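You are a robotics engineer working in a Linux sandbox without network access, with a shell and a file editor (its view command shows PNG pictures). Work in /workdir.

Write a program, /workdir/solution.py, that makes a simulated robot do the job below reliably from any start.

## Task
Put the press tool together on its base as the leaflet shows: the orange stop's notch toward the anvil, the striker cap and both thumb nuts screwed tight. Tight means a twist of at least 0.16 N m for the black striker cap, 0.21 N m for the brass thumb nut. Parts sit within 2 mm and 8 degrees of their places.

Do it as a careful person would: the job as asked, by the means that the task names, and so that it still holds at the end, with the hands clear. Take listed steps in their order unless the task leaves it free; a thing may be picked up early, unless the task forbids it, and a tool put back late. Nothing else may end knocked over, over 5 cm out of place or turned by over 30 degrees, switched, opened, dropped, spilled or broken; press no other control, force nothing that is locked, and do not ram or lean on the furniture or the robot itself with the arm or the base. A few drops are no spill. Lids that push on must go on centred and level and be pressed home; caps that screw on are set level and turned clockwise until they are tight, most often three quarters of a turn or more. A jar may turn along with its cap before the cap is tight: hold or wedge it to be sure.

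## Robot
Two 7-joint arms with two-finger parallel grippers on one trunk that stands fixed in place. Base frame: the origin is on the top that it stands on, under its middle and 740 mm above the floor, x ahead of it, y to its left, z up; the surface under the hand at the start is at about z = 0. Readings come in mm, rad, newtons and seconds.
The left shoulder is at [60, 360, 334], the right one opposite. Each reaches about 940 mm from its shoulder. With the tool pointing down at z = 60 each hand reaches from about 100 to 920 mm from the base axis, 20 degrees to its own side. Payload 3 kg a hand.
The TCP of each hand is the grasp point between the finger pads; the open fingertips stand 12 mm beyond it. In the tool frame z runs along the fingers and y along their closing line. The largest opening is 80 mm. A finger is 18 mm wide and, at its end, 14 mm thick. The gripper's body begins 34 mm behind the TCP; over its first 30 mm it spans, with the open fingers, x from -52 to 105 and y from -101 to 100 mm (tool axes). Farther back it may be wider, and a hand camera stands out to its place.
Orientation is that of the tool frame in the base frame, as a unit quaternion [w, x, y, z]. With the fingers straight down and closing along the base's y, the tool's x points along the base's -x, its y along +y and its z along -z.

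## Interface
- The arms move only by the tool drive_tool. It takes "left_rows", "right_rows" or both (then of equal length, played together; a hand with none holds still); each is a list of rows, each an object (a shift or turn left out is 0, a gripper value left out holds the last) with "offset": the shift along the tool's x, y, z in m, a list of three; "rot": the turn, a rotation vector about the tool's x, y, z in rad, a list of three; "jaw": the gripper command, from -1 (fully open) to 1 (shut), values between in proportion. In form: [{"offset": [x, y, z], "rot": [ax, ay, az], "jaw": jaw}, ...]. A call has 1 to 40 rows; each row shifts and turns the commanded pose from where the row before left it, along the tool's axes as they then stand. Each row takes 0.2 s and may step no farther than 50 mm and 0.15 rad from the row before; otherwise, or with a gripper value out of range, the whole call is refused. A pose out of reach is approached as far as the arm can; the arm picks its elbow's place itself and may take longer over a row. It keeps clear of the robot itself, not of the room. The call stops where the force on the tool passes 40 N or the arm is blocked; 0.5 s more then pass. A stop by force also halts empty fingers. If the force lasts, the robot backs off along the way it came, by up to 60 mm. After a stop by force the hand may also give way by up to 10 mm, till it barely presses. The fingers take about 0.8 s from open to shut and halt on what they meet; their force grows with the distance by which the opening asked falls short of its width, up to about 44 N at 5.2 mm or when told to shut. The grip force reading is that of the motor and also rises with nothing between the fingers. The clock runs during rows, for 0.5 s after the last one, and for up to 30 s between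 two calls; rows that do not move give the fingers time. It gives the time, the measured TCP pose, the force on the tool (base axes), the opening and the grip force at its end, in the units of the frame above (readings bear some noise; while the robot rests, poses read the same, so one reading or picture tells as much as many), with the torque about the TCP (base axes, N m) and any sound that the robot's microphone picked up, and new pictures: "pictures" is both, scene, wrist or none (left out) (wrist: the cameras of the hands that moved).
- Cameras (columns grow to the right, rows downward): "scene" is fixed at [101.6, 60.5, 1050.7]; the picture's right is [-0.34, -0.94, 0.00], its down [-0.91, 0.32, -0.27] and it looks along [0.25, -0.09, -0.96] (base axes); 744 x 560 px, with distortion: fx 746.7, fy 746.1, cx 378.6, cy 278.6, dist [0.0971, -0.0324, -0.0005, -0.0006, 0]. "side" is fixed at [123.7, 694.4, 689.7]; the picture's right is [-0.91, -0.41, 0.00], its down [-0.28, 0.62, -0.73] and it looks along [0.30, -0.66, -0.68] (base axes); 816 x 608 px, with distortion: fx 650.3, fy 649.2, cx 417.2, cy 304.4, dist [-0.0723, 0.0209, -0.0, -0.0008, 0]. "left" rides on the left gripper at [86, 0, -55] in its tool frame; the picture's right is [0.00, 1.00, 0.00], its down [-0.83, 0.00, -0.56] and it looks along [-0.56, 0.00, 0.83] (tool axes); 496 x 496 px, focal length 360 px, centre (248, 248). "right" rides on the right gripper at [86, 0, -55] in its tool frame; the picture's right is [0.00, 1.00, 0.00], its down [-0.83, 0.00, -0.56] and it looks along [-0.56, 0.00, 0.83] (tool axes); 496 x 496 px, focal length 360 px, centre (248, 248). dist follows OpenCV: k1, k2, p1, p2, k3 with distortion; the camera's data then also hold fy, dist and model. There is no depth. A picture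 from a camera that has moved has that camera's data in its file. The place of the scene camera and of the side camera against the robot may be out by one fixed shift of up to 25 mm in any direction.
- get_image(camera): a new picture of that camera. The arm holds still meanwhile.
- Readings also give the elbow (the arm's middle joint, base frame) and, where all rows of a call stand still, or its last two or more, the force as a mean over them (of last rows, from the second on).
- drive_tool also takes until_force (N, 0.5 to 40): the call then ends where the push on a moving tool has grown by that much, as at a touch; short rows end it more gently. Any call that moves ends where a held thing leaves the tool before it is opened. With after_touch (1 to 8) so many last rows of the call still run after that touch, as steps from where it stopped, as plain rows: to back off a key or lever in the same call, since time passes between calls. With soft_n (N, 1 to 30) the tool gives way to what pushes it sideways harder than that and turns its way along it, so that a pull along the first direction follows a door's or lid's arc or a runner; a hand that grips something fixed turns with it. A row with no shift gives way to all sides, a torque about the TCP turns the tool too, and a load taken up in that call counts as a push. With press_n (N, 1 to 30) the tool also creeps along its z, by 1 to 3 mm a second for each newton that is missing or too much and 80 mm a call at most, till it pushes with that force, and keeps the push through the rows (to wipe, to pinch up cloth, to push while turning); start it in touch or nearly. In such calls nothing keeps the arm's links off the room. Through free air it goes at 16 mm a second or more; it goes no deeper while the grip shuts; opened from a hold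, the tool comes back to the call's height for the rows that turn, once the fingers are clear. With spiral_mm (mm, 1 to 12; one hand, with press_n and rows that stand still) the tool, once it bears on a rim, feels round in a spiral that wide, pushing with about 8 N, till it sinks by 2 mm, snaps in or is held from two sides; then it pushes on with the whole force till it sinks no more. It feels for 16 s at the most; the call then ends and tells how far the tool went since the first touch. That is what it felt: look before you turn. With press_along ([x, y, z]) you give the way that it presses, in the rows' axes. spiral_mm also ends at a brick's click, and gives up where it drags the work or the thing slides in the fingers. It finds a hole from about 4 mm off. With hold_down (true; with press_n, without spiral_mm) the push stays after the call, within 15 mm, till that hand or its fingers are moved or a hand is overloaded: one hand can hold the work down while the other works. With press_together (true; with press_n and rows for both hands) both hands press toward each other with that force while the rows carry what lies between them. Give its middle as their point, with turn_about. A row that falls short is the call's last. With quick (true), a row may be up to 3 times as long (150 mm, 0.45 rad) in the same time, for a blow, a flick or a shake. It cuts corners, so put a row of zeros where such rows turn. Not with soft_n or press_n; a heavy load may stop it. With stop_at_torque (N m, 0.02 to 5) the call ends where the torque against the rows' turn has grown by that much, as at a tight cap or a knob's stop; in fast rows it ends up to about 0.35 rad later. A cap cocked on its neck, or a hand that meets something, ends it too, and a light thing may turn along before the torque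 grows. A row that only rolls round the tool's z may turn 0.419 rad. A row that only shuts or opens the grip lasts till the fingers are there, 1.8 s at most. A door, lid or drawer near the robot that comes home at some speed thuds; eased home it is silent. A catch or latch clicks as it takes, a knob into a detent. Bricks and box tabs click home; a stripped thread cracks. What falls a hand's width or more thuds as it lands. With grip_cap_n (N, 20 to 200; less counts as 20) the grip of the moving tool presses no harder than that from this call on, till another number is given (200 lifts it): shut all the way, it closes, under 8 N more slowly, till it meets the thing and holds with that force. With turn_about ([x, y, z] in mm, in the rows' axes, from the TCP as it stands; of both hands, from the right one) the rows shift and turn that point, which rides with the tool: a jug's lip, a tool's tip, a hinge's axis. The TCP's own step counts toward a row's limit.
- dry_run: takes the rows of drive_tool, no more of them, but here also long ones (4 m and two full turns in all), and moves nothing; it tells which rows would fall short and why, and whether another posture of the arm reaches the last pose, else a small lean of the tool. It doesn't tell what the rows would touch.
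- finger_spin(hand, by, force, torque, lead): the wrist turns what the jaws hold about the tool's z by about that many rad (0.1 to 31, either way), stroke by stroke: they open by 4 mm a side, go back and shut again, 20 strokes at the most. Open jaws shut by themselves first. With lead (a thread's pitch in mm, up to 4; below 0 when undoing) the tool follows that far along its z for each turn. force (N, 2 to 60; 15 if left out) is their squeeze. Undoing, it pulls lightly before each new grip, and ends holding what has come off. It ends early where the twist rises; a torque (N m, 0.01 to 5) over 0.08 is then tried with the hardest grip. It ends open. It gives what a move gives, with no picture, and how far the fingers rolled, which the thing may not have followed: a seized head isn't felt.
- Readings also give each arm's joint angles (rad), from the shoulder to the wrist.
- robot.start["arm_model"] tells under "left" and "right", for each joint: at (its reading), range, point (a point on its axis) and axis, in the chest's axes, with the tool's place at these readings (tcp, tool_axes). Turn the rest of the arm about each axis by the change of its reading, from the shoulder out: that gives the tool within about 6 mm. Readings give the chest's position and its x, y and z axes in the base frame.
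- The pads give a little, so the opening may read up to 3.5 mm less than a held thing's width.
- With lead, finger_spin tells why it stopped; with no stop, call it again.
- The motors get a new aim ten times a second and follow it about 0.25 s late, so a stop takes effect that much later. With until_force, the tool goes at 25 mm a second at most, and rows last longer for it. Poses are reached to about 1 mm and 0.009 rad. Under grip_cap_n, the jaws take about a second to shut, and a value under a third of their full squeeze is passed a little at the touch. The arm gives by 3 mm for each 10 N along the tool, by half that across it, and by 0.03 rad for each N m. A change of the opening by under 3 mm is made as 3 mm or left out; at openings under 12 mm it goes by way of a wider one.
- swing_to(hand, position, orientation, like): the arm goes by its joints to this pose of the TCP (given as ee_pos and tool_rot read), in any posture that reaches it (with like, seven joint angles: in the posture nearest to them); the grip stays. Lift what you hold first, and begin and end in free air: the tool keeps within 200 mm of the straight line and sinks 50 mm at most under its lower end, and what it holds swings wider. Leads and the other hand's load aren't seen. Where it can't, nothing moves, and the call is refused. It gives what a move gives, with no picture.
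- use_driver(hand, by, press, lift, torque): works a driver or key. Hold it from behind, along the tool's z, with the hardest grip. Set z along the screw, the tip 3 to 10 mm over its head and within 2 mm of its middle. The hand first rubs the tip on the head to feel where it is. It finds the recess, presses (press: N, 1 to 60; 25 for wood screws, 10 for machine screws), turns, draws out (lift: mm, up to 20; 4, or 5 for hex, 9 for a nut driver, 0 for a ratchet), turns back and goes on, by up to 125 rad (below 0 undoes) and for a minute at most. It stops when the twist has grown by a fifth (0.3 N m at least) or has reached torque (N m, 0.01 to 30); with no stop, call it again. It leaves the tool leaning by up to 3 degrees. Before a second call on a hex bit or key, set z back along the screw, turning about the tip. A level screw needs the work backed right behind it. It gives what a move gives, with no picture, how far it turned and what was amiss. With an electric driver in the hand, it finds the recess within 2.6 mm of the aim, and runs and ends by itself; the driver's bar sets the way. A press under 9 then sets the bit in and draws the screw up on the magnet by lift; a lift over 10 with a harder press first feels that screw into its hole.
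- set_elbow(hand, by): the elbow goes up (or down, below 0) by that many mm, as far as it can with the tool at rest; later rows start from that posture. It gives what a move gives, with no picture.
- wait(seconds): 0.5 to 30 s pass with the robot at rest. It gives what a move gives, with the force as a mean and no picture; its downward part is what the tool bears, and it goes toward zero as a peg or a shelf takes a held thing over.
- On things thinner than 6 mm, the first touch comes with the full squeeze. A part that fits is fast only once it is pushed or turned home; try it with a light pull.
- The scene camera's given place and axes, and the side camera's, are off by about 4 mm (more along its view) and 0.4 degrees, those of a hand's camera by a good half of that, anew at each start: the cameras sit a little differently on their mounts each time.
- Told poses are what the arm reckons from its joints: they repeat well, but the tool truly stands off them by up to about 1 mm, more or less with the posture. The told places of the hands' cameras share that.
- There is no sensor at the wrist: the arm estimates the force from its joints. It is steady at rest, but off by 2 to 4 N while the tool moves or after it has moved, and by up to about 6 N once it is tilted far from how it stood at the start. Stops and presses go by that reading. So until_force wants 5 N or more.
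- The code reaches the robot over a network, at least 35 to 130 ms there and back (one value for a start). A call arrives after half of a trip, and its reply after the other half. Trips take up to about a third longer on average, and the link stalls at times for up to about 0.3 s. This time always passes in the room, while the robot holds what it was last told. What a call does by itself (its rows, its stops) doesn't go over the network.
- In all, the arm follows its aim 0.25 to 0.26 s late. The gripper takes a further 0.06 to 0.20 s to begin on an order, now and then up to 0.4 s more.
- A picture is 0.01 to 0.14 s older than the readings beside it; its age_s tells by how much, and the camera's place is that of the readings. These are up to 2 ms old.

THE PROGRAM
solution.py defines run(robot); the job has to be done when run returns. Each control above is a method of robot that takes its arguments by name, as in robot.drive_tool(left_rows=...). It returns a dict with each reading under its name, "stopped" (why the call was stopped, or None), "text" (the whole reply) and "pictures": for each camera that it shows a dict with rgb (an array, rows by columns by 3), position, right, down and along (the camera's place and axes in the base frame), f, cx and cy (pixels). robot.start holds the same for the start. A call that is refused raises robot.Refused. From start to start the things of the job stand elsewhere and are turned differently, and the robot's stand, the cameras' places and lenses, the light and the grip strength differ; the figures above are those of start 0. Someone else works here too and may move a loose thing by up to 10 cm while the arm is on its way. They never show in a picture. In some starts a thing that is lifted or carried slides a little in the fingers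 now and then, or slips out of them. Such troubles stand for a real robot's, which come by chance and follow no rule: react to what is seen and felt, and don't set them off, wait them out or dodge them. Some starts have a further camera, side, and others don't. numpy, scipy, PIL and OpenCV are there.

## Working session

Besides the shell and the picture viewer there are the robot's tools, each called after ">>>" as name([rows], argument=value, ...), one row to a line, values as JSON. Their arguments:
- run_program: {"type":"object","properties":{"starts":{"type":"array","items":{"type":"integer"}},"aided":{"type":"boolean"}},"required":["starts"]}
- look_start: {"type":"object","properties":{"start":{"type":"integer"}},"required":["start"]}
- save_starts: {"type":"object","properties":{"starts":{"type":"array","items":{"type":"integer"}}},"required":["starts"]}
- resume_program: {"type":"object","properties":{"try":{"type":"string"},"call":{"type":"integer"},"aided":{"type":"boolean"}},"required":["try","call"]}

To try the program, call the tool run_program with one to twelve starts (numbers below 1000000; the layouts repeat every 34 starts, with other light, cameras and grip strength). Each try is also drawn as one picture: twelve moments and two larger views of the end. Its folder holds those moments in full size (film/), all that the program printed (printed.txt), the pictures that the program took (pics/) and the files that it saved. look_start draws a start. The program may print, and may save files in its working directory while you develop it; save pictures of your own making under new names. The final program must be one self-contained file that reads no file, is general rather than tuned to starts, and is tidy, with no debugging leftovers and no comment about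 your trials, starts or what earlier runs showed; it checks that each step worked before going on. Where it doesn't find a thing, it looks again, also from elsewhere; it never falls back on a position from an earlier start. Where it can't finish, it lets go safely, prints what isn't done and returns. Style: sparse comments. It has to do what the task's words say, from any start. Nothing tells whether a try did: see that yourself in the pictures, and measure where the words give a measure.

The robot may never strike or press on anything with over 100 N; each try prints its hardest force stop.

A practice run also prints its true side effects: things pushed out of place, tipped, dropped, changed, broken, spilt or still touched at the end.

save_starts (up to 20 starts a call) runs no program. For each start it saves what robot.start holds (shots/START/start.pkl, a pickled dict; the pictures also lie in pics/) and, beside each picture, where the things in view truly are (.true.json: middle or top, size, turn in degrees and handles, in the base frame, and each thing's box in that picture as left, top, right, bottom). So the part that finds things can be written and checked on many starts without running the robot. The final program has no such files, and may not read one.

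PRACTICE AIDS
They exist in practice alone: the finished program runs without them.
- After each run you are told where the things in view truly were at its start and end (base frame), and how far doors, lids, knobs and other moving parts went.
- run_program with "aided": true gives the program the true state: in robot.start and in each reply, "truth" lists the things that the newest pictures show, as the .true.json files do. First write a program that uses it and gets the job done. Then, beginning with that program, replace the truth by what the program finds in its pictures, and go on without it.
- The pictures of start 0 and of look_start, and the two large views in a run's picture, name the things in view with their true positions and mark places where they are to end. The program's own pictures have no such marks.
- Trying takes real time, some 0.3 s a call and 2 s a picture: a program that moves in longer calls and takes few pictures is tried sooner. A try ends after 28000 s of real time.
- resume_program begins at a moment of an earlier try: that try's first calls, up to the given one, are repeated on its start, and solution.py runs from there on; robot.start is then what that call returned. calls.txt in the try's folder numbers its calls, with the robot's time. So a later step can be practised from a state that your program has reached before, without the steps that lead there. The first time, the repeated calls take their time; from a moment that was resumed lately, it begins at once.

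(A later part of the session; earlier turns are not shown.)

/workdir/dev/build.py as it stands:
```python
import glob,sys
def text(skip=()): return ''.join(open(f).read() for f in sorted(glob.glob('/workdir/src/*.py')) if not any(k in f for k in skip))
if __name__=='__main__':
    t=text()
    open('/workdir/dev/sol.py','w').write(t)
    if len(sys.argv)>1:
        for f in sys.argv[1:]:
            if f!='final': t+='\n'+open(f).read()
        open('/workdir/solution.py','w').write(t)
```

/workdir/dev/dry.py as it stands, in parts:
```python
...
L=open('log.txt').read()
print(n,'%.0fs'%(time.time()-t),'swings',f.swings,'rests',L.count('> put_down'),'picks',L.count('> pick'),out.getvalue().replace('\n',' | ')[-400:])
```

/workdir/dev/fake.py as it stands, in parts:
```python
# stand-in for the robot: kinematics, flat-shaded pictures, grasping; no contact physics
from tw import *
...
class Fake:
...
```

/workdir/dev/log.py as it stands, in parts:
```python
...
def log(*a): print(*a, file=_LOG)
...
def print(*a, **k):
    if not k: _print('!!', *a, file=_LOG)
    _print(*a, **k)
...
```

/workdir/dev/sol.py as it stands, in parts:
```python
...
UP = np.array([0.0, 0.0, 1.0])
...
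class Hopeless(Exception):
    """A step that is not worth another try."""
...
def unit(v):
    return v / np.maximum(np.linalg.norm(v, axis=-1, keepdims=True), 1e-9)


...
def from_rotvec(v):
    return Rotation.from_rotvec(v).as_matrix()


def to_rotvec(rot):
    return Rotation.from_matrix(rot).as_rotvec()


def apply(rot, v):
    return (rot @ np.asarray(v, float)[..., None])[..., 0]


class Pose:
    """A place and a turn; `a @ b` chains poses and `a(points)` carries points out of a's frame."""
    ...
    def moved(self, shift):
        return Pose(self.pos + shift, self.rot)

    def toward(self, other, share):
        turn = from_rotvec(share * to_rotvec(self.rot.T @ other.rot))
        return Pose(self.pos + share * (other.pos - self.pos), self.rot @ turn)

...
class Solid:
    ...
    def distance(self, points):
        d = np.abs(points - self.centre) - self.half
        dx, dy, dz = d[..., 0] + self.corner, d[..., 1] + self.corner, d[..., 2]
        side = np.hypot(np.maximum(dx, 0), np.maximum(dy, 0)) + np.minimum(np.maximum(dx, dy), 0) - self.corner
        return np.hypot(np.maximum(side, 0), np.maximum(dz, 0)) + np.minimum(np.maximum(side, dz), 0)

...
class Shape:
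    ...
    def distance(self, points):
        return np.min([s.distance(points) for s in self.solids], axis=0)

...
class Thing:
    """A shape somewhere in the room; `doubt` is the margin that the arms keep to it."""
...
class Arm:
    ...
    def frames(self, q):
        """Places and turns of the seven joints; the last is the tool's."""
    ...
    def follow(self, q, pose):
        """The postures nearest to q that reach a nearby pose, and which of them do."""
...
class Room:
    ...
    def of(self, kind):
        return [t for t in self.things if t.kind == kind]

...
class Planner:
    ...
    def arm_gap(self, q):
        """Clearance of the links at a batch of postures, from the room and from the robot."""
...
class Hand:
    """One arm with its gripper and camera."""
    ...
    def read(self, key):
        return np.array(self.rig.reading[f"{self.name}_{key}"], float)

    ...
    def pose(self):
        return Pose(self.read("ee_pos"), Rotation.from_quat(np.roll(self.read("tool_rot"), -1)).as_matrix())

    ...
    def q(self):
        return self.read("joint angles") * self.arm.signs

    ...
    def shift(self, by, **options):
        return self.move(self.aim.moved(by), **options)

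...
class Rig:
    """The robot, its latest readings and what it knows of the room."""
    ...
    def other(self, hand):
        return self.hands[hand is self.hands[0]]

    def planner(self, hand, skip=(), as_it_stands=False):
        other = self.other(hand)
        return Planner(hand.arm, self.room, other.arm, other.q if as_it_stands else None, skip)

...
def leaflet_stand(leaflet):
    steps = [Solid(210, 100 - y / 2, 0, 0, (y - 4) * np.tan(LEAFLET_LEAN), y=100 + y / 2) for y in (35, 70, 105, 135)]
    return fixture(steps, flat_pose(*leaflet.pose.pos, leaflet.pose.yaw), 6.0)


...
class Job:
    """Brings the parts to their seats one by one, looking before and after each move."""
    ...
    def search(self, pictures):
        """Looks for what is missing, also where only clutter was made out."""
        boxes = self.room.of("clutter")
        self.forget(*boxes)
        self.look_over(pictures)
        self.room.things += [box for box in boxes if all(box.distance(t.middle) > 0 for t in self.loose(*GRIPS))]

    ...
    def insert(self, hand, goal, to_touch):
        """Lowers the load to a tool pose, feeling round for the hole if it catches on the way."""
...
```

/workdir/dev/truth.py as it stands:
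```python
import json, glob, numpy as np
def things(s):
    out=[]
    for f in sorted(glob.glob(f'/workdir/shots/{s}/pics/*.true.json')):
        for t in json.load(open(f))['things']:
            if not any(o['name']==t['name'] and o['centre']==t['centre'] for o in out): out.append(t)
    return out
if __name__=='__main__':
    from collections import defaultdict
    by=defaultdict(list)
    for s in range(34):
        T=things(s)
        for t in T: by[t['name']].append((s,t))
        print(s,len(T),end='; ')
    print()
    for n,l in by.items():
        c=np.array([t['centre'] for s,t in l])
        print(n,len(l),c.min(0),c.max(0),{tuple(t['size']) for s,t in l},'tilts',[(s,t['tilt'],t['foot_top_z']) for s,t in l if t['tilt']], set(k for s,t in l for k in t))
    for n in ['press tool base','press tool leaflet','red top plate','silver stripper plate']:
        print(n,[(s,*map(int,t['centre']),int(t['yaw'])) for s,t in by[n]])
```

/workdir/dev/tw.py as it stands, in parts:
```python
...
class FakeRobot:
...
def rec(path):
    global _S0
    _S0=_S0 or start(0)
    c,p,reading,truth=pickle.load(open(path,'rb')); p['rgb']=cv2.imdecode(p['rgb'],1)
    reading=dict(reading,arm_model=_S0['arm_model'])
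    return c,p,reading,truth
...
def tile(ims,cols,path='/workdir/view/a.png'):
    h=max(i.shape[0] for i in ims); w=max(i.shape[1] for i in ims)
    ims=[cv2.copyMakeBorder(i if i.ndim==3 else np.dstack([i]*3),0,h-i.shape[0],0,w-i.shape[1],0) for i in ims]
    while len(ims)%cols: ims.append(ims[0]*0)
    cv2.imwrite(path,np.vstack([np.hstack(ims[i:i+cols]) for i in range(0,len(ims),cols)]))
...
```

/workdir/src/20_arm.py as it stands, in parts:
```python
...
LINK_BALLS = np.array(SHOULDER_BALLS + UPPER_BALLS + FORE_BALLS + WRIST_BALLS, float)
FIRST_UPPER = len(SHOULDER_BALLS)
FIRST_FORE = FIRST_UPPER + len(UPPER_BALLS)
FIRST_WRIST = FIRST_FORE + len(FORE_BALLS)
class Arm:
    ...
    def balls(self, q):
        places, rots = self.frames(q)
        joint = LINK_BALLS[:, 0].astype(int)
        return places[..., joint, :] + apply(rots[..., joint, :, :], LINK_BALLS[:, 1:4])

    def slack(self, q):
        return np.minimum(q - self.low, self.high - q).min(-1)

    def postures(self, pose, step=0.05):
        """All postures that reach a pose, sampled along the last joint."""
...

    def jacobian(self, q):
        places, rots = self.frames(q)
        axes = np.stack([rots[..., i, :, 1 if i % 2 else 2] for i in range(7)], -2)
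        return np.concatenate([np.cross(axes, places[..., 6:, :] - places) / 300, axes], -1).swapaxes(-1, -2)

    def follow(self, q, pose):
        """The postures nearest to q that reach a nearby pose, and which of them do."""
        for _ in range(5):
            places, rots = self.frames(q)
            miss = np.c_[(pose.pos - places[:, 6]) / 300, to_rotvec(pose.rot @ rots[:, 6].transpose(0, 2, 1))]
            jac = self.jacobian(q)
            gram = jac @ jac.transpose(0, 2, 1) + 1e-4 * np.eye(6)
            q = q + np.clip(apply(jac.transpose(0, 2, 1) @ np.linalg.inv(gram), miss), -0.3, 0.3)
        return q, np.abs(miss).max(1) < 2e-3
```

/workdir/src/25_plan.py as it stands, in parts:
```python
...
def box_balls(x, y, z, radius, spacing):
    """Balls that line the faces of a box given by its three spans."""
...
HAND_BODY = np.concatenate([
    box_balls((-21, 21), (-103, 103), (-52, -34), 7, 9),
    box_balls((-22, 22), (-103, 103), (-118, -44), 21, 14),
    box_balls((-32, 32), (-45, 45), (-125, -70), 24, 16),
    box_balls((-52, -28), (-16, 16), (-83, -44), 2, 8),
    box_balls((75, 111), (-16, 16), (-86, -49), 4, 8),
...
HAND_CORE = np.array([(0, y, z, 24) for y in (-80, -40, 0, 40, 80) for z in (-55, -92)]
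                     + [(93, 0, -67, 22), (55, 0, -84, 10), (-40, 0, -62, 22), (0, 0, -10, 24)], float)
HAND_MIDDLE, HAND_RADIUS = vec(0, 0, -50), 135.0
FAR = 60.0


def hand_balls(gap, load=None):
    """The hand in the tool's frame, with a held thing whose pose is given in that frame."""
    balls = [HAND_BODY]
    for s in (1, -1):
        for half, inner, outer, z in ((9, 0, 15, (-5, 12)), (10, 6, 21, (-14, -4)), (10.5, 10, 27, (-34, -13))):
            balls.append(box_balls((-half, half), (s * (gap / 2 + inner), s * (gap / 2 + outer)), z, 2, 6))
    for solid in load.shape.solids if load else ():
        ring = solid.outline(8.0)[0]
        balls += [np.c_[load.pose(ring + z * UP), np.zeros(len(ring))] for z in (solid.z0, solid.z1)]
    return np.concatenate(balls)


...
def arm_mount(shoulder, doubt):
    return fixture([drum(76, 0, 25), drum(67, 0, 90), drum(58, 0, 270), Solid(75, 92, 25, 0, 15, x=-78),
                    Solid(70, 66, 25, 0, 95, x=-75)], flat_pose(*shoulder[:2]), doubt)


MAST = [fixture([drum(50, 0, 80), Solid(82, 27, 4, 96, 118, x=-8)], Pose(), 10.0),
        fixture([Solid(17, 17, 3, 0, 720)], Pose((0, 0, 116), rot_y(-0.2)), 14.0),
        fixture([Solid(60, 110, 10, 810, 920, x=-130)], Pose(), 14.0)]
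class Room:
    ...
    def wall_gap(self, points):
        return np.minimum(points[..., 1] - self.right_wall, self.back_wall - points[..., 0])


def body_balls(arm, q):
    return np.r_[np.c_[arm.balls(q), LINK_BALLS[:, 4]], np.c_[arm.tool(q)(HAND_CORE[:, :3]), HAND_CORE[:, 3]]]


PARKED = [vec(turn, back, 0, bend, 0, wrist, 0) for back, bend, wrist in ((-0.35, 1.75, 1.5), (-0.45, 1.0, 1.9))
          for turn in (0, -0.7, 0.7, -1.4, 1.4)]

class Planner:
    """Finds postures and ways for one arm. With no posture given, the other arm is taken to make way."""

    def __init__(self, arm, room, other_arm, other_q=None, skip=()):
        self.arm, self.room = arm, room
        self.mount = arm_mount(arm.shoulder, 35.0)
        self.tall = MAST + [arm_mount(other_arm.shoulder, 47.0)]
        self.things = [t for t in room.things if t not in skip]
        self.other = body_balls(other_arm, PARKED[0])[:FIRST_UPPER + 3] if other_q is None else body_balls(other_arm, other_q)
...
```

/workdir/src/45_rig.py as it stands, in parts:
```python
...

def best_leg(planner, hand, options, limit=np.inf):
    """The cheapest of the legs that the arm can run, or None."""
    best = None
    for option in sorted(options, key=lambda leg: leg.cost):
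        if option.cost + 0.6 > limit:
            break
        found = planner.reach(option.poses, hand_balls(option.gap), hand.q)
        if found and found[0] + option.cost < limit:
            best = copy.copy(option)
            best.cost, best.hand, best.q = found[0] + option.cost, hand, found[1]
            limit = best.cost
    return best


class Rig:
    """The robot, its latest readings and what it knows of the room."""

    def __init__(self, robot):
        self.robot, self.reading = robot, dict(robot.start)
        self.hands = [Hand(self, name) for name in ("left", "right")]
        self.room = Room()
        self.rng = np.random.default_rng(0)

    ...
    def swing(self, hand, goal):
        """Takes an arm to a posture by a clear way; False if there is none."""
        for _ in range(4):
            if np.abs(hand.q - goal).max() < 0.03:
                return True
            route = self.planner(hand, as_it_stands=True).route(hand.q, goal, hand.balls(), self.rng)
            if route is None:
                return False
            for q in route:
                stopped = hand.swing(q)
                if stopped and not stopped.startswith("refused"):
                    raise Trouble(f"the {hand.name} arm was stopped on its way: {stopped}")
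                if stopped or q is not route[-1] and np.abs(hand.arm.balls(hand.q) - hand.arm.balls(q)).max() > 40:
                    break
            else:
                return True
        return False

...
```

```bash
cd /workdir; cat > /tmp/q.py <<'E'
import sys; sys.path.insert(0,'/workdir/dev')
from tw import *
for run,n in (('012_start3',473),('012_start3',476),('012_start1',165),('012_start1',168),('012_start9',176),('012_start9',179),('012_start0',165)):
    f=glob.glob(f'/workdir/runs/{run}/rec/{n:04d}_*')[0]; c,p,r,t=rec(f)
    rig=Rig(FakeRobot(r)); h=rig.hands[c=='right']
    print(run,n,c,h.q,rig.planner(h,as_it_stands=True).arm_gap(h.q[None]), rig.other(h).q)
E
python3 /tmp/q.py; tail -22 runs/012_start1/log.txt | cut -c1-200 | head -12; sed -n '478,482p' runs/012_start3/calls.txt; grep -n "swing r" runs/012_start3/log.txt | tail -5 | cut -c1-200; grep -n "swing r" runs/012_start1/log.txt | tail -5 | cut -c1-200
```

```text
012_start3 473 right [ 0.04  0.28  0.75  2.63  2.57 -0.36  0.26] [60.] [ 0.01 -0.35 -0.01  1.75 -0.    1.5   0.  ]
012_start3 476 right [ 0.5   0.41  0.34  2.63  2.32 -0.17  0.58] [60.] [ 0.01 -0.35 -0.01  1.75 -0.    1.5   0.  ]
012_start1 165 right [ 0.16  0.17  0.22  2.8  -2.24 -0.34  0.55] [60.] [-0.01 -0.35  0.01  1.75  0.    1.5   0.  ]
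012_start1 168 right [-0.26  0.48  0.58  2.79 -2.12 -0.04  0.3 ] [12.81] [-0.01 -0.35  0.01  1.75  0.    1.5   0.  ]
012_start9 176 right [-0.95  0.18  1.08  2.76  2.62 -0.34 -0.16] [-14.53] [-0.   -0.35  0.    1.75 -0.    1.5  -0.01]
012_start9 179 right [-0.08  0.28  0.33  2.81  2.19 -0.11  0.4 ] [34.61] [-0.   -0.35  0.    1.75 -0.    1.5  -0.01]
012_start0 165 left [-0.98  0.43  0.04  2.71 -2.57 -0.29  0.03] [60.] [ 0.   -0.35  0.    1.75  0.    1.5   0.  ]
  #251 t543.6 swing r [ 407.2 -332.   117.1] F [-0.1  0.2  0.8] Tz 0.25 gap 24.6 19.7   
  #252 t546.0 swing r [ 564.4 -399.2  576.5] F [-1.7 -3.2 -1.3] Tz 0.43 gap 24.6 19.3   
  #253 t547.4 swing r [ 530.7 -524.5  582.9] F [-1.3  1.6  0.8] Tz 0.3 gap 23.8 19.9  the force on the tool passed its limit at 40 N (the readings 
!! CRASH Traceback (most recent call last):
  File "solution.py", line 1944, in run
    try: _run(Spy(robot))
         ~~~~^^^^^^^^^^^^
  File "solution.py", line 1848, in run
    job.finish()
    ~~~~~~~~~~^^
  File "solution.py", line 1910, in g
    r = f(self, *a, **k)
478 736.2 s drive_tool
479 786.4 s swing_to
480 798.7 s swing_to
481 801.6 s swing_to
528:  #362 t582.5 swing r [304.1  90.7 176.1] F [1.3 0.5 0.8] Tz -0.06 gap 39.7 0.1   
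645:  #472 t721.8 swing r [ 274.3 -201.7   78.3] F [ 0.5  1.5 -0.4] Tz -0.16 gap 54.3 0.0   
763:  #537 t786.4 swing r [507.3  86.4 176.7] F [ 1.9 -0.3  0.2] Tz 0.06 gap 29.4 23.0   
806:  #570 t798.7 swing r [635.8  53.8 375.8] F [ 0.6 -1.2  0. ] Tz -0.18 gap 29.4 22.8   
807:  #571 t801.6 swing r [ 326.5 -360.1  922.2] F [-0.5  0.3  0.6] Tz -0.05 gap 29.4 22.9   
263:  #164 t333.1 swing r [ 216.  -160.5   93.3] F [0.1 1.  0.1] Tz 0.07 gap 47.8 0.0   
407:  #245 t540.2 swing r [228.7 -88.5 163.6] F [-2.2  1.4  0.8] Tz 0.05 gap 24.6 19.6   
413:  #251 t543.6 swing r [ 407.2 -332.   117.1] F [-0.1  0.2  0.8] Tz 0.25 gap 24.6 19.7   
414:  #252 t546.0 swing r [ 564.4 -399.2  576.5] F [-1.7 -3.2 -1.3] Tz 0.43 gap 24.6 19.3   
415:  #253 t547.4 swing r [ 530.7 -524.5  582.9] F [-1.3  1.6  0.8] Tz 0.3 gap 23.8 19.9  the force on the tool passed its limit at 40 N (the readings 
```

```bash
cd /workdir; cat > /tmp/q.py <<'E'
import sys,re,ast; sys.path.insert(0,'/workdir/dev')
from tw import *
def rigat(run,n):
    f=glob.glob(f'{run}/rec/{n:04d}_*')[0]; c,p,r,t=rec(f); rig=Rig(FakeRobot(r)); return rig.hands[c=='right']
def dev(arm,a,b):
    q=a+np.linspace(0,1,30)[:,None]*(b-a); pl,ro=arm.frames(q); z=ro[:,6,2,:]
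    d=np.arccos(np.clip(z@z[0],-1,1)); return d.max(), np.abs(b-a).max(), pl[:,6,2].min()-min(pl[0,6,2],pl[-1,6,2])
for run in sorted(glob.glob('/workdir/runs/012_*')):
    L=open(run+'/log.txt').read().split('\n'); last=None
    for i,l in enumerate(L):
        m=re.match(r'  #(\d+) pic',l)
        if m: last=int(m[1])
        if l.startswith('> deliver') and 'drive' in L[i-1] and 'until' not in L[i-1]:
            h=rigat(run,last); a=h.arm.follow(h.q[None],h.pose.moved(30*UP))[0][0]; a=h.arm.follow(a[None],h.pose.moved(60*UP))[0][0]
            j=i+1
            if 'REFUSED' in L[j]:
                b=np.array(ast.literal_eval(L[j][L[j].rindex('['):]))*h.arm.signs; print(run[-6:],'REF',np.array(dev(h.arm,a,b)),a,b)
            else:
                k=j
                while 'pic' not in L[k]: k+=1
                if k-j==1 or k-j==2 and re.search(r'\[(.*?)\]',L[j])[1].split()[0][:2]==re.search(r'\[(.*?)\]',L[j+1])[1].split()[0][:2]:
                    b=rigat(run,int(re.match(r'  #(\d+)',L[k])[1])).q; print(run[-6:],'ok ',np.array(dev(h.arm,a,b)),'q5',a[4].round(2),b[4].round(2))
print(h.arm.low,h.arm.high)
E
python3 /tmp/q.py | sort -k2,3 | cut -c1-150
```

```text
start0 ok  [ 0.07  0.69 -2.35] q5 0.2 -0.49Traceback (most recent call last):
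  File "/tmp/q.py", line 22, in <module>
    b=rigat(run,int(re.match(r'  #(\d+)',L[k])[1])).q; print(run[-6:],'ok ',np.array(dev(h.arm,a,b)),'q5',a[4].round(2),b[4].round(2))
                    ~~~~~~~~~~~~~~~~~~~~~~~~~~^^^
TypeError: 'NoneType' object is not subscriptable
```

```bash
cd /workdir; sed -i "s/while 'pic' not in L\[k\]/while not re.match(r'  #\\\\d+ pic',L[k])/" /tmp/q.py; sed -i "s/if k-j==1 or k-j==2 and/if 'swing' in L[j] and (k-j==1 or k-j==2 and 'swing' in L[j+1] and/; s/split()\[0\]\[:2\]:$/split()[0][:2]):/" /tmp/q.py; python3 /tmp/q.py | sort -k2,4 | cut -c1-170
```

```text
[-2.86 -1.73 -2.86  0.1  -2.86 -0.58 -2.08] [2.86 1.73 2.86 3.04 2.86 3.12 3.65]
start3 REF [ 0.44  2.5  -0.28] [-0.03  0.3   0.83  2.64  2.51 -0.37  0.33] [ 0.91 -0.21  0.02  2.66  0.01  0.69 -0.41]
start9 REF [ 0.46  2.59 -1.84] [-0.99  0.19  1.12  2.76  2.61 -0.34 -0.17] [ 0.77 -0.17  0.08  2.57  0.02  0.74 -0.06]
start1 REF [0.3  2.19 0.  ] [ 0.36  0.16  0.07  2.79 -2.2  -0.36  0.57] [ 1.39 -0.02  0.03  2.51 -0.01  0.35  0.01]
start0 REF [0.36 1.03 0.  ] [-0.81  0.21 -0.08  2.75 -2.68 -0.46  0.21] [-0.68 -0.   -0.3   2.51 -1.65 -0.07  1.22]
start4 ok  [ 0.02  1.3  -0.95] q5 0.48 0.05
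start0 ok  [ 0.07  0.69 -2.35] q5 0.2 -0.49
start9 ok  [ 0.15  1.   -5.36] q5 0.79 0.01
start0 ok  [0.   0.27 0.  ] q5 -0.03 -0.02
start9 ok  [0.   0.37 0.  ] q5 -0.04 -0.0
start3 ok  [0.   0.43 0.  ] q5 -0.04 -0.02
start9 ok  [0.   0.43 0.  ] q5 -0.0 0.01
start9 ok  [0.   0.45 0.  ] q5 -0.0 0.0
start3 ok  [0.   0.46 0.  ] q5 0.01 -0.0
start4 ok  [0.   0.51 0.  ] q5 -0.01 0.0
start9 ok  [0.   0.56 0.  ] q5 -0.01 -0.01
start9 ok  [0.   0.71 0.  ] q5 -0.03 -0.0
start4 ok  [0.   1.44 0.  ] q5 0.09 -0.02
start3 ok  [0.01 0.59 0.  ] q5 0.02 -0.02
start1 ok  [0.01 0.67 0.  ] q5 -0.0 -0.01
start3 ok  [0.01 0.84 0.  ] q5 0.01 -0.01
start1 ok  [0.01 0.92 0.  ] q5 -0.01 -0.04
start3 ok  [0.01 0.92 0.  ] q5 0.01 0.05
start8 ok  [0.01 0.94 0.  ] q5 -0.01 0.06
start8 ok  [0.01 0.98 0.  ] q5 0.0 0.06
start9 ok  [0.01 1.16 0.  ] q5 -0.02 -0.01
start3 ok  [0.01 1.42 0.  ] q5 -0.05 0.0
start9 ok  [0.03 0.99 0.  ] q5 0.04 0.02
start9 ok  [0.08 1.37 0.  ] q5 -0.38 -0.21
start1 ok  [0.26 2.45 0.  ] q5 0.06 -0.1
```

```bash
cd /workdir; cat > dev/blind.py <<'E'
# planning only: true things, no pictures
import sys,os,time; sys.path[:0]=['/workdir/dev','/workdir']
from fake import *
import fake, solution as S, io, contextlib
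def blind(n,hook=None):
    d=f'/tmp/dry/b{n}'; os.makedirs(d,exist_ok=True); S._LOG=open(d+'/log.txt','w',buffering=1)
    Fake.get_image=lambda s,camera:{'pictures':{camera:None}}
    f=Fake(n,hook)
    class P:
        tool=None
        def without(s,*a): return s
    def pic(h,data=None): p=P(); p.tool=h.pose; return p
    S.Hand.picture=pic
    def stock(job):
        job.room.right_wall=f.wall+0.; job.room.back_wall=690. if n in(4,13,27,28) else 740.
        job.room.things=[S.Thing(t.kind,S.Pose(t.pose.pos,t.pose.rot),2.5) for t in f.W]
        for l in job.room.of('leaflet'): l.doubt=12.; job.room.things.append(S.leaflet_stand(l))
        for h in job.rig.hands: h.shift(max(370-h.pose.pos[2],0)*UP)
    S.Job.take_stock=stock; S.Job.find_base=lambda *a:True; S.Job.find_part=lambda *a,**k:True; S.Job.find_load=lambda *a:True
    S.Job.gone=lambda *a:[]; S.Job.height_over_seat=lambda j,p,s,e:e; S.Job.refit_near=lambda *a:None
    def hopeless(j,*a): raise S.Hopeless('search')
    S.Job.find_near=hopeless
    t=time.time(); out=io.StringIO()
    with contextlib.redirect_stdout(out): S.run(f)
    L=open(d+'/log.txt').read()
    import re
    costs=[sum(map(float,re.findall(r'leg\(\w+ ([\d.]+)',l)))+float(re.search(r'grip\(\d+ ([\d.]+)',l)[1]) for l in L.split('\n') if l.startswith('> pick')]
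    print(n,'%.0fs'%(time.time()-t),'swings',f.swings,'rests',L.count('> put_down'),'picks',L.count('> pick'),'worst %.1f'%max(costs),'refused',L.count('REFUSED'),out.getvalue().replace('\n',' | ')[-300:],flush=True)
if __name__=='__main__':
    os.makedirs('/tmp/dry/x',exist_ok=True); os.chdir('/tmp/dry/x')
    for n in sys.argv[1:]: blind(int(n))
E
sed -i 's/^import fake, solution as S, io, contextlib/os.makedirs("\/tmp\/dry\/x",exist_ok=True); os.chdir("\/tmp\/dry\/x")\nimport fake, solution as S, io, contextlib/' dev/blind.py
OMP_NUM_THREADS=1 python3 -m cProfile -o /tmp/prof dev/blind.py 0; python3 -c "
import pstats; pstats.Stats('/tmp/prof').sort_stats('cumtime').print_stats(28)" | cut -c1-150 | tail -34
```

```text
0 123s swings 62 rests 0 picks 14 worst 7.4 refused 0 The press tool is together. | 
   Ordered by: cumulative time
   List reduced from 2512 to 28 due to restriction <28>

   ncalls  tottime  percall  cumtime  percall filename:lineno(function)
    398/1    0.011    0.000  124.932  124.932 {built-in method builtins.exec}
        1    0.000    0.000  124.931  124.931 dev/blind.py:1(<module>)
        1    0.001    0.001  123.451  123.451 dev/blind.py:6(blind)
        1    0.000    0.000  123.327  123.327 /workdir/solution.py:1943(run)
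        1    0.000    0.000  123.327  123.327 /workdir/solution.py:1840(run)
    63/46    0.002    0.000  123.254    2.679 /workdir/solution.py:1907(g)
       14    0.000    0.000  123.199    8.800 /workdir/solution.py:1810(fill)
      151    0.050    0.000   94.893    0.628 /workdir/solution.py:931(best_leg)
     2066    0.596    0.000   89.889    0.044 /workdir/solution.py:509(reach)
       14    0.001    0.000   72.898    5.207 /workdir/solution.py:1681(fetch)
       14    0.000    0.000   62.511    4.465 /workdir/solution.py:1598(direct_pick)
       14    0.008    0.001   62.511    4.465 /workdir/solution.py:1587(best_pick)
   144820    1.170    0.000   50.743    0.000 /workdir/solution.py:279(distance)
       87    0.011    0.000   43.629    0.501 /workdir/solution.py:1388(plan_pick)
   144820    1.375    0.000   43.469    0.000 /workdir/solution.py:217(distance)
     6457    3.434    0.001   37.706    0.006 /workdir/solution.py:481(arm_gap)
   332394   37.412    0.000   37.412    0.000 /workdir/solution.py:125(distance)
     3127    2.445    0.001   32.413    0.010 /workdir/solution.py:468(hand_gap)
       58    0.019    0.000   30.794    0.531 /workdir/solution.py:1395(plan_place)
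     4244    2.174    0.001   30.453    0.007 /workdir/solution.py:370(follow)
        3    0.002    0.001   27.981    9.327 /workdir/solution.py:1763(tighten)
       14    0.004    0.000   22.317    1.594 /workdir/solution.py:1713(deliver)
        3    0.001    0.000   21.331    7.110 /workdir/solution.py:1430(plan_turn)
       44    0.004    0.000   18.869    0.429 /workdir/solution.py:1599(<lambda>)
       31    0.000    0.000   18.746    0.605 /workdir/solution.py:1005(go)
       36    0.004    0.000   18.653    0.518 /workdir/solution.py:987(swing)
       36    0.073    0.002   18.320    0.509 /workdir/solution.py:552(route)
     1020    0.033    0.000   17.450    0.017 /workdir/solution.py:498(gap)
```

```bash
cd /workdir; cp -r src /tmp/src_v1; python3 - <<'E'
p='src/25_plan.py'; s=open(p).read()
a=s.index('class Planner:')
s=s[:a]+'''class Obstacles:
    """The solids of some things, each with an upright box round it for a quick first test."""

    def __init__(self, things):
        pairs = [(thing, solid) for thing in things for solid in thing.shape.solids]
        self.solids = [(thing.pose.inverse(), solid, thing.doubt) for thing, solid in pairs]
        self.centres = np.array([thing.pose(solid.centre) for thing, solid in pairs])
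        self.halves = np.array([np.abs(thing.pose.rot) @ solid.half + thing.doubt + FAR for thing, solid in pairs])

    def gap(self, points, radii):
        """The least distance of each batch of balls, or FAR."""
        flat, sizes = points.reshape(-1, 3), np.tile(radii, len(points))
        low, high = (np.ascontiguousarray(flat.T) + s * sizes for s in (-1, 1))
        first, last, gaps = self.centres - self.halves, self.centres + self.halves, np.full(len(flat), FAR)
        for k in np.flatnonzero(((first < high.max(1)) & (last > low.min(1))).all(1)):
            near = np.flatnonzero(((first[k, :, None] < high) & (last[k, :, None] > low)).all(0))
            if len(near):
                inverse, solid, doubt = self.solids[k]
                gaps[near] = np.minimum(gaps[near], solid.distance(inverse(flat[near])) - doubt - sizes[near])
        return gaps.reshape(len(points), -1).min(1)


class Planner:
    """Finds postures and ways for one arm. With no posture given, the other arm is taken to make way."""

    def __init__(self, arm, room, other_arm, other_q=None, skip=()):
        self.arm, self.room = arm, room
        self.mount = Obstacles([arm_mount(arm.shoulder, 35.0)])
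        self.obstacles = Obstacles(MAST + [arm_mount(other_arm.shoulder, 47.0)] + [t for t in room.things if t not in skip])
        self.other = body_balls(other_arm, PARKED[0])[:FIRST_UPPER + 3] if other_q is None else body_balls(other_arm, other_q)
        self.other[:FIRST_UPPER, 3] += 17

    def other_gap(self, points):
        squares = (points ** 2).sum(-1)[..., None] - 2 * points @ self.other[:, :3].T + (self.other[:, :3] ** 2).sum(1)
        return (np.sqrt(np.maximum(squares, 0)) - self.other[:, 3]).min(-1) - 24

    def hand_gap(self, places, rots, balls):
        """Clearance of the hand at a batch of tool poses; the table counts only when it is touched."""
        points, radii = places[:, None] + balls[:, :3] @ rots.transpose(0, 2, 1), balls[:, 3]
        over_table = (points[..., 2] - radii).min(1)
        gap = np.minimum(self.obstacles.gap(points, radii), self.mount.gap(points, radii))
        gap = np.minimum(gap, (self.room.wall_gap(points) - radii).min(1))
        near = self.other_gap(places + rots @ HAND_MIDDLE) < HAND_RADIUS + gap
        gap[near] = np.minimum(gap[near], (self.other_gap(points[near]) - radii).min(1))
        return np.where(over_table < -0.01, over_table, gap)

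    def arm_gap(self, q):
        """Clearance of the links at a batch of postures, from the room and from the robot."""
        centres, radii = self.arm.balls(q), LINK_BALLS[:, 4]
        moving, sizes = centres[:, FIRST_UPPER:], radii[FIRST_UPPER:]
        gap = (np.min([self.room.wall_gap(moving), moving[..., 2] - 30, self.other_gap(moving)], axis=0) - sizes).min(1)
        gap = np.min([gap, self.obstacles.gap(moving, sizes), self.mount.gap(centres[:, FIRST_FORE:], radii[FIRST_FORE:])], axis=0)
        places, rots = self.arm.frames(q)
        ends = np.concatenate([centres[:, FIRST_WRIST:], places[:, 6:] + HAND_CORE[:, :3] @ rots[:, 6].transpose(0, 2, 1)], 1)
        near = slice(0, FIRST_UPPER + 3)
        apart = np.linalg.norm(ends[:, :, None] - centres[:, None, near], axis=-1)
        own = apart - np.r_[radii[FIRST_WRIST:], HAND_CORE[:, 3]][:, None] - radii[near]
        return np.minimum(gap, (own - np.where(np.arange(near.stop) < FIRST_UPPER, 34, 10)).min((1, 2)))

    def gap(self, q, balls):
        places, rots = self.arm.frames(q)
        return np.minimum(self.arm_gap(q), self.hand_gap(places[:, 6], rots[:, 6], balls))

    def strain(self, q, gap=FAR):
        """How awkward postures are."""
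        twisted = 0.35 * np.abs(q[:, 2]) + 0.45 * np.abs(q[:, 4]) + 0.15 * np.abs(q[:, 0])
        stretched = 2 * np.maximum(1.0 - q[:, 3], 0)
        return twisted + stretched + 8 * np.maximum(0.25 - self.arm.slack(q), 0) + 0.04 * (FAR - gap)

    def fit_postures(self, pose):
        q = self.arm.postures(pose, 0.03)
        return q[(self.arm.slack(q) > 0.05) & (q[:, 3] > 0.62)]

    def least_cost(self, pose, now):
        """About the least that it can cost to reach a pose."""
        q = self.fit_postures(pose)
        return (self.strain(q) + 0.08 * np.abs(q - now).sum(1)).min(initial=np.inf)

    def reach(self, poses, balls, now, limit):
        """The cost and the first posture of the best way to run through poses, or None if it is over the limit."""
        steps = [poses[0]]
        for a, b in zip(poses, poses[1:]):
            length, angle = a.apart(b)
            count = int(max(length / 35, angle / 0.3)) + 1
            steps += [a.toward(b, (i + 1) / count) for i in range(count)]
        hand = self.hand_gap(np.array([p.pos for p in steps]), np.array([p.rot for p in steps]), balls).min()
        if hand < 0:
            return None
        tightness = 3 / (1.5 + hand)
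        q = self.fit_postures(steps[-1])
        q = q[self.strain(q) + tightness < limit]
        cost = np.zeros(len(q))
        for pose in steps[::-1]:
            if not len(q):
                return None
            q, good = self.arm.follow(q, pose)
            gap = self.arm_gap(q)
            cost = np.maximum(cost, self.strain(q, gap))
            order = np.argsort(cost)
            order = order[(good & (gap > 0) & (self.arm.slack(q) > 0.05) & (cost + tightness < limit))[order]]
            keep = np.r_[order[:6], order[6::max(len(order) // 14, 1)]]
            q, cost = q[keep], cost[keep]
        cost = cost + 0.08 * np.abs(q - now).sum(1) + tightness
        return (cost.min(), q[cost.argmin()]) if (cost < limit).any() else None

    def swing_is_clear(self, a, b, balls, margins, level):
        """Whether the straight way between two postures is clear and keeps the tool near its chord."""
        share = np.linspace(0, 1, int(np.abs(b - a).max() / 0.05) + 3)[:, None]
        q = a + share * (b - a)
        places, ups = (values[:, 6] for values in self.arm.frames(q))
        chord, ups = places[0] + share * (places[-1] - places[0]), ups[:, 2]
        if np.linalg.norm(places - chord, axis=1).max() > 170 or places[:, 2].min() < places[[0, -1], 2].min() - 35:
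            return False
        if level and np.linalg.norm(ups - unit(ups[0] + share * (ups[-1] - ups[0])), axis=1).max() > 0.16:
            return False
        travel = np.abs(b - a).max() * share[:, 0]
        wanted = np.minimum(np.minimum(margins[0] - 2 + 12 * travel, margins[1] - 2 + 12 * travel[::-1]), 14)
        return all((self.gap(q[k::3], balls) > wanted[k::3]).all() for k in (1, 2, 0))

    def waypoints(self, start, goal, spread, rng):
        """Postures over both ends and strewn about the way between them, the tool tilted as it is there."""
        share = np.r_[0, 1, rng.random(80)][:, None]
        q = start + share * (goal - start)
        q[2:] += rng.normal(0, spread, (80, 7)) * (0.7, 0.4, 0.7, 0.4, 1.0, 0.4, 0.7)
        places, rots = (values[:, 6] for values in self.arm.frames(q))
        up = apply(rots, unit(rots[0, 2] + share * (rots[1, 2] - rots[0, 2])))
        places[2:, 2] = np.maximum(places[:2, 2].min(), 110) + spread * 200 * rng.random(80)
        places[:2, 2] += spread * 130
        q, good = self.arm.follow(q, Pose(places, from_rotvec(np.cross(up, UP)) @ rots), 10)
        return q[good & (self.arm.slack(q) > 0.08)]

    def route(self, start, goal, balls, level, rng):
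        """Postures to swing through from start to goal, or None; `level` keeps a load from tipping."""
        nodes, blocked = np.array([start, goal]), set()
        for spread in (0, 0.4, 0.4, 0.9, 1.6):
            extra = self.waypoints(start, goal, spread, rng) if spread else ()
            if len(extra):
                nodes = np.r_[nodes, extra[self.gap(extra, balls) > 15][:24]]
            margins = self.gap(nodes, balls)
            toll = 0.4 + np.maximum(self.arm.frames(nodes)[0][:, 6, 2] - (150 if level else 250), 0) / 200
            length = np.linalg.norm(nodes[:, None] - nodes, axis=-1)
            queue, done = [(length[0, 1], 0.0, (0,))], set()
            while queue and len(blocked) < 300 + 500 * spread:
                _, spent, path = heapq.heappop(queue)
                last, hop = path[-1], list(path[-2:])
                if last in done or path[-2:] in blocked:
                    continue
                if last and not self.swing_is_clear(*nodes[hop], balls, margins[hop], level):
                    blocked.add(path[-2:])
                    continue
                if last == 1:
                    return list(nodes[list(path[1:])])
                done.add(last)
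                for n in set(range(len(nodes))) - done:
                    cost = spent + length[last, n] + toll[n] * (n != 1)
                    heapq.heappush(queue, (cost + 1.5 * length[n, 1], cost, path + (n,)))
        return None
'''
s=s.replace("FAR = 60.0","FAR = 40.0")
open(p,'w').write(s)

p='src/20_arm.py'; s=open(p).read()
a=s.index('    def follow(')
s=s[:a]+'''    def follow(self, q, pose, rounds=5):
        """The postures nearest to q that reach a nearby pose, and which of them do."""
        for _ in range(rounds):
            places, rots = self.frames(q)
            miss = np.c_[(pose.pos - places[:, 6]) / 300, to_rotvec(pose.rot @ rots[:, 6].transpose(0, 2, 1))]
            if np.abs(miss).max() < 2e-3:
                break
            axes = np.stack([rots[:, i, :, 1 if i % 2 else 2] for i in range(7)], 1)
            slopes = np.concatenate([np.cross(axes, places[:, 6:] - places) / 300, axes], -1)
            gram = slopes.transpose(0, 2, 1) @ slopes + 1e-4 * np.eye(6)
            q = q + np.clip((slopes @ np.linalg.solve(gram, miss[..., None]))[..., 0], -0.3, 0.3)
        return q, np.abs(miss).max(1) < 2e-3
'''
a=s.index('    def jacobian('); b=s.index('    def follow(')
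s=s[:a]+s[b:]
open(p,'w').write(s)

p='src/45_rig.py'; s=open(p).read()
a=s.index('def best_leg'); b=s.index('class Rig')
s=s[:a]+'''def best_leg(planner, hand, options, limit=np.inf):
    """The cheapest of the legs that the arm can run, or None."""
    best = None
    least = {end: planner.least_cost(end, hand.q) for end in {option.poses[-1] for option in options}}
    for option in sorted(options, key=lambda leg: leg.cost + least[leg.poses[-1]]):
        if option.cost + least[option.poses[-1]] + 0.2 >= limit:
            break
        found = planner.reach(option.poses, hand_balls(option.gap), hand.q, limit - option.cost)
        if found:
            best = copy.copy(option)
            best.cost, best.hand, best.q = found[0] + option.cost, hand, found[1]
            limit = best.cost
    return best


'''+s[b:]
s=s.replace('''route(hand.q, goal, hand.balls(), self.rng)''','''route(hand.q, goal, hand.balls(), bool(hand.load), self.rng)''')
open(p,'w').write(s)

p='src/25_plan.py'; s=open(p).read()
s=s.replace('''def hand_balls(gap, load=None):''','''@functools.lru_cache(maxsize=64)
def finger_balls(gap):
    return np.concatenate([box_balls((-half, half), (s * (gap / 2 + inner), s * (gap / 2 + outer)), z, 2, 6) for s in (1, -1)
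                           for half, inner, outer, z in ((9, 0, 15, (-5, 12)), (10, 6, 21, (-14, -4)), (10.5, 10, 27, (-34, -13)))])


def hand_balls(gap, load=None):''')
s=s.replace('''    balls = [HAND_BODY]
    for s in (1, -1):
        for half, inner, outer, z in ((9, 0, 15, (-5, 12)), (10, 6, 21, (-14, -4)), (10.5, 10, 27, (-34, -13))):
            balls.append(box_balls((-half, half), (s * (gap / 2 + inner), s * (gap / 2 + outer)), z, 2, 6))
''','''    balls = [HAND_BODY, finger_balls(gap)]
''')
open(p,'w').write(s)
E
python3 dev/build.py dev/log.py
OMP_NUM_THREADS=1 python3 -m cProfile -o /tmp/prof dev/blind.py 0; python3 -c "
import pstats; pstats.Stats('/tmp/prof').sort_stats('cumtime').print_stats(28)" | cut -c1-150 | tail -24; python3 -c "
import sys; sys.path.insert(0,'dev'); from sol import *; print(len(HAND_BODY), len(finger_balls(30)))"
```

```text
0 44s swings 63 rests 0 picks 14 worst 7.9 refused 0 The press tool is together. | 
       14    0.001    0.000   44.430    3.174 /workdir/solution.py:1840(fill)
      154    0.059    0.000   32.883    0.214 /workdir/solution.py:960(best_leg)
     1653    0.419    0.000   28.304    0.017 /workdir/solution.py:532(reach)
       14    0.001    0.000   24.939    1.781 /workdir/solution.py:1711(fetch)
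       14    0.000    0.000   21.862    1.562 /workdir/solution.py:1628(direct_pick)
       14    0.010    0.001   21.862    1.562 /workdir/solution.py:1617(best_pick)
       89    0.018    0.000   14.218    0.160 /workdir/solution.py:1418(plan_pick)
       59    0.020    0.000   12.578    0.213 /workdir/solution.py:1425(plan_place)
        3    0.002    0.001   10.908    3.636 /workdir/solution.py:1793(tighten)
     4239    1.401    0.000   10.113    0.002 /workdir/solution.py:500(arm_gap)
     3763    1.102    0.000    9.987    0.003 /workdir/solution.py:365(follow)
    12868    2.904    0.000    8.675    0.001 /workdir/solution.py:463(gap)
       14    0.005    0.000    8.580    0.613 /workdir/solution.py:1743(deliver)
       45    0.007    0.000    7.628    0.170 /workdir/solution.py:1629(<lambda>)
     2195    0.655    0.000    7.417    0.003 /workdir/solution.py:490(hand_gap)
        3    0.001    0.000    6.815    2.272 /workdir/solution.py:1460(plan_turn)
    19175    1.796    0.000    5.952    0.000 /workdir/solution.py:316(frames)
    17167    2.063    0.000    5.836    0.000 /workdir/solution.py:66(to_rotvec)
     3683    0.109    0.000    5.585    0.002 /workdir/solution.py:523(fit_postures)
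      322    0.013    0.000    5.385    0.017 /workdir/solution.py:863(drive)
     3683    2.203    0.001    5.352    0.001 /workdir/solution.py:339(postures)
      385    0.005    0.000    5.337    0.014 /workdir/solution.py:984(call)


538 248
```

```bash
cd /workdir; export OMP_NUM_THREADS=1; (timeout 570 python3 dev/blind.py $(seq 0 2 33) > /tmp/b0.txt 2>&1) & (timeout 570 python3 dev/blind.py $(seq 1 2 33) > /tmp/b1.txt 2>&1); wait; cat /tmp/b0.txt /tmp/b1.txt | sort -n | cut -c1-330
```

```text
                                                                       ~~~~^^^^^^^^^^^^^^^^^^^^^^^^
                                          ~~~~~^^^
                            ^^^^^^^
                           ~~~~~^^^^^^^^
           ~~~~~~~~~~~~~~^^^^^^^^^^^
         ~~~~^^^^^^^^^^^^
    floor = np.concatenate([p.floor[p.open][:, :2] for p in pictures] + [np.zeros((0, 2))])
    for n in sys.argv[1:]: blind(int(n))
    inventory(self.room, pictures, self.unaccounted())
    job.fill(seat)
    old = list(room.things); w = dict(wanted); t = _tm.process_time(); _inv(room, pictures, wanted); del _SEEN[:]
    r = f(self, *a, **k)
    return self.find_lost(seat.kind)
    self.fetch(seat)
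    self.look_over(pictures)
    self.search(self.rig.look_at(spot * (1, 1, 0), 400))
    try: _run(Spy(robot))
    with contextlib.redirect_stdout(out): S.run(f)
    ~~~~~~~~^^^^^^
    ~~~~~~~~~^^^^^^^^^^^^^^^^^^^^^^^^^^^^^^^^^^^^^^^^^
    ~~~~~~~~~~^^^^^^
    ~~~~~~~~~~~^^^^^^^^^^^^^^^^^^^^^^^^^^^^^^^^^^^^^^^^^
    ~~~~~~~~~~~~~~^^^^^^^^^^
  File "/workdir/dev/blind.py", line 25, in blind
  File "/workdir/dev/blind.py", line 32, in <module>
  File "/workdir/solution.py", line 1258, in inventory
  File "/workdir/solution.py", line 1519, in look_over
  File "/workdir/solution.py", line 1538, in search
  File "/workdir/solution.py", line 1715, in fetch
  File "/workdir/solution.py", line 1734, in find_lost
  File "/workdir/solution.py", line 1850, in fill
  File "/workdir/solution.py", line 1875, in run
  File "/workdir/solution.py", line 1940, in g
  File "/workdir/solution.py", line 1952, in inventory
  File "/workdir/solution.py", line 1974, in run
0 38s swings 63 rests 0 picks 14 worst 7.9 refused 0 The press tool is together. | 
AttributeError: 'P' object has no attribute 'floor'
Traceback (most recent call last):
1 48s swings 61 rests 3 picks 15 worst 5.4 refused 0 ds no clear way; trying again | the right arm finds no clear way; trying again | the right arm finds no clear way; trying again | the right arm finds no clear way; trying again | the right arm finds no clear way; trying again | Giving up: the cap could not be put in its place 
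2 63s swings 64 rests 5 picks 15 worst 6.4 refused 0 the right arm finds no clear way; trying again | the right arm finds no clear way; trying again | the right arm finds no clear way; trying again | the right arm finds no clear way; trying again | the right arm finds no clear way; trying again | Giving up: search | Not done: nu
3 37s swings 62 rests 0 picks 14 worst 5.7 refused 0 The press tool is together. | 
4 21s swings 29 rests 0 picks 6 worst 5.8 refused 0 Giving up: search | Not done: stripper, spring, spring, plate, punch, cap, nut, nut | 
5 23s swings 34 rests 15 picks 8 worst 7.1 refused 0 trying again | there is no place to put the stripper down; trying again | there is no place to put the stripper down; trying again | Giving up: the stripper could not be put in its place | there is no place to put the stripper down | Not done: stripper, spring, spring, plate, 
6 40s swings 66 rests 1 picks 15 worst 6.6 refused 0 The press tool is together. | 
7 61s swings 27 rests 0 picks 11 worst 10.8 refused 0 r way; trying again | the left arm finds no clear way; trying again | the left arm finds no clear way; trying again | the left arm finds no clear way; trying again | the left arm finds no clear way; trying again | Giving up: search | Not done: stripper, spring, spring, plate,
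8 28s swings 43 rests 14 picks 12 worst 5.1 refused 0 t arm finds no clear way; trying again | the right arm finds no clear way; trying again | the right arm finds no clear way; trying again | the right arm finds no clear way; trying again | Giving up: the cap could not be put in its place | the right arm finds no clear way | No
9 31s swings 65 rests 1 picks 15 worst 6.1 refused 0 The press tool is together. | 
10 13s swings 29 rests 0 picks 6 worst 6.9 refused 0 Giving up: search | Not done: stripper, spring, spring, plate, punch, cap, nut, nut | 
11 54s swings 64 rests 1 picks 17 worst 6.9 refused 0 the right arm finds no clear way; trying again | the right arm finds no clear way; trying again | The press tool is together. | 
12 45s swings 78 rests 6 picks 16 worst 8.0 refused 0 lear way; trying again | the right arm finds no clear way; trying again | the right arm finds no clear way; trying again | the right arm finds no clear way; trying again | the right arm finds no clear way; trying again | the right arm finds no clear way; trying again | The pr
13 16s swings 23 rests 1 picks 7 worst 5.2 refused 0 Giving up: search | Not done: stripper, spring, spring, plate, punch, cap, nut, nut | 
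14 18s swings 37 rests 0 picks 9 worst 5.5 refused 0 Giving up: search | Not done: plate, punch, cap, nut, nut | 
15 48s swings 52 rests 1 picks 13 worst 9.8 refused 0 p; trying again | no hand can turn the cap; trying again | no hand can turn the cap; trying again | no hand can turn the cap; trying again | no hand can turn the cap; trying again | no hand can turn the cap; trying again | Giving up: the cap could not be put in its place | No
16 23s swings 44 rests 0 picks 9 worst 5.5 refused 0 Giving up: search | Not done: plate, punch, cap, nut, nut | 
17 35s swings 69 rests 3 picks 15 worst 6.6 refused 0 the left arm finds no clear way; trying again | the left arm finds no clear way; trying again | the left arm finds no clear way; trying again | the left arm finds no clear way; trying again | The press tool is together. | 
18 40s swings 70 rests 2 picks 15 worst 12.4 refused 0 the left arm finds no clear way; trying again | The press tool is together. | 
19 114s swings 19 rests 0 picks 19 worst 6.9 refused 0 ying again | the right arm finds no clear way; trying again | the right arm finds no clear way; trying again | the right arm finds no clear way; trying again | Giving up: the stop could not be put in its place | Not done: stop, collar, collar, stripper, spring, spring, plate
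20 33s swings 64 rests 2 picks 15 worst 7.6 refused 0 the left arm finds no clear way; trying again | The press tool is together. | 
21 58s swings 66 rests 2 picks 15 worst 6.3 refused 0 the left arm finds no clear way; trying again | the left arm finds no clear way; trying again | the left arm finds no clear way; trying again | the left arm finds no clear way; trying again | Giving up: search | Not done: nut | 
22 8s swings 15 rests 0 picks 3 worst 5.3 refused 0 Giving up: search | Not done: stop, collar, collar, stripper, spring, spring, plate, punch, cap, nut, nut | 
23 32s swings 47 rests 15 picks 11 worst 6.3 refused 0 no clear way; trying again | the left arm finds no clear way; trying again | the left arm finds no clear way; trying again | the left arm finds no clear way; trying again | Giving up: the plate could not be put in its place | the left arm finds no clear way | Not done: plate
24 32s swings 66 rests 1 picks 15 worst 7.4 refused 0 The press tool is together. | 
26 33s swings 63 rests 1 picks 15 worst 6.9 refused 0 The press tool is together. | 
28 43s swings 52 rests 19 picks 15 worst 9.8 refused 0 t arm finds no clear way; trying again | the right arm finds no clear way; trying again | the right arm finds no clear way; trying again | the right arm finds no clear way; trying again | Giving up: the cap could not be put in its place | the right arm finds no clear way | N
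```

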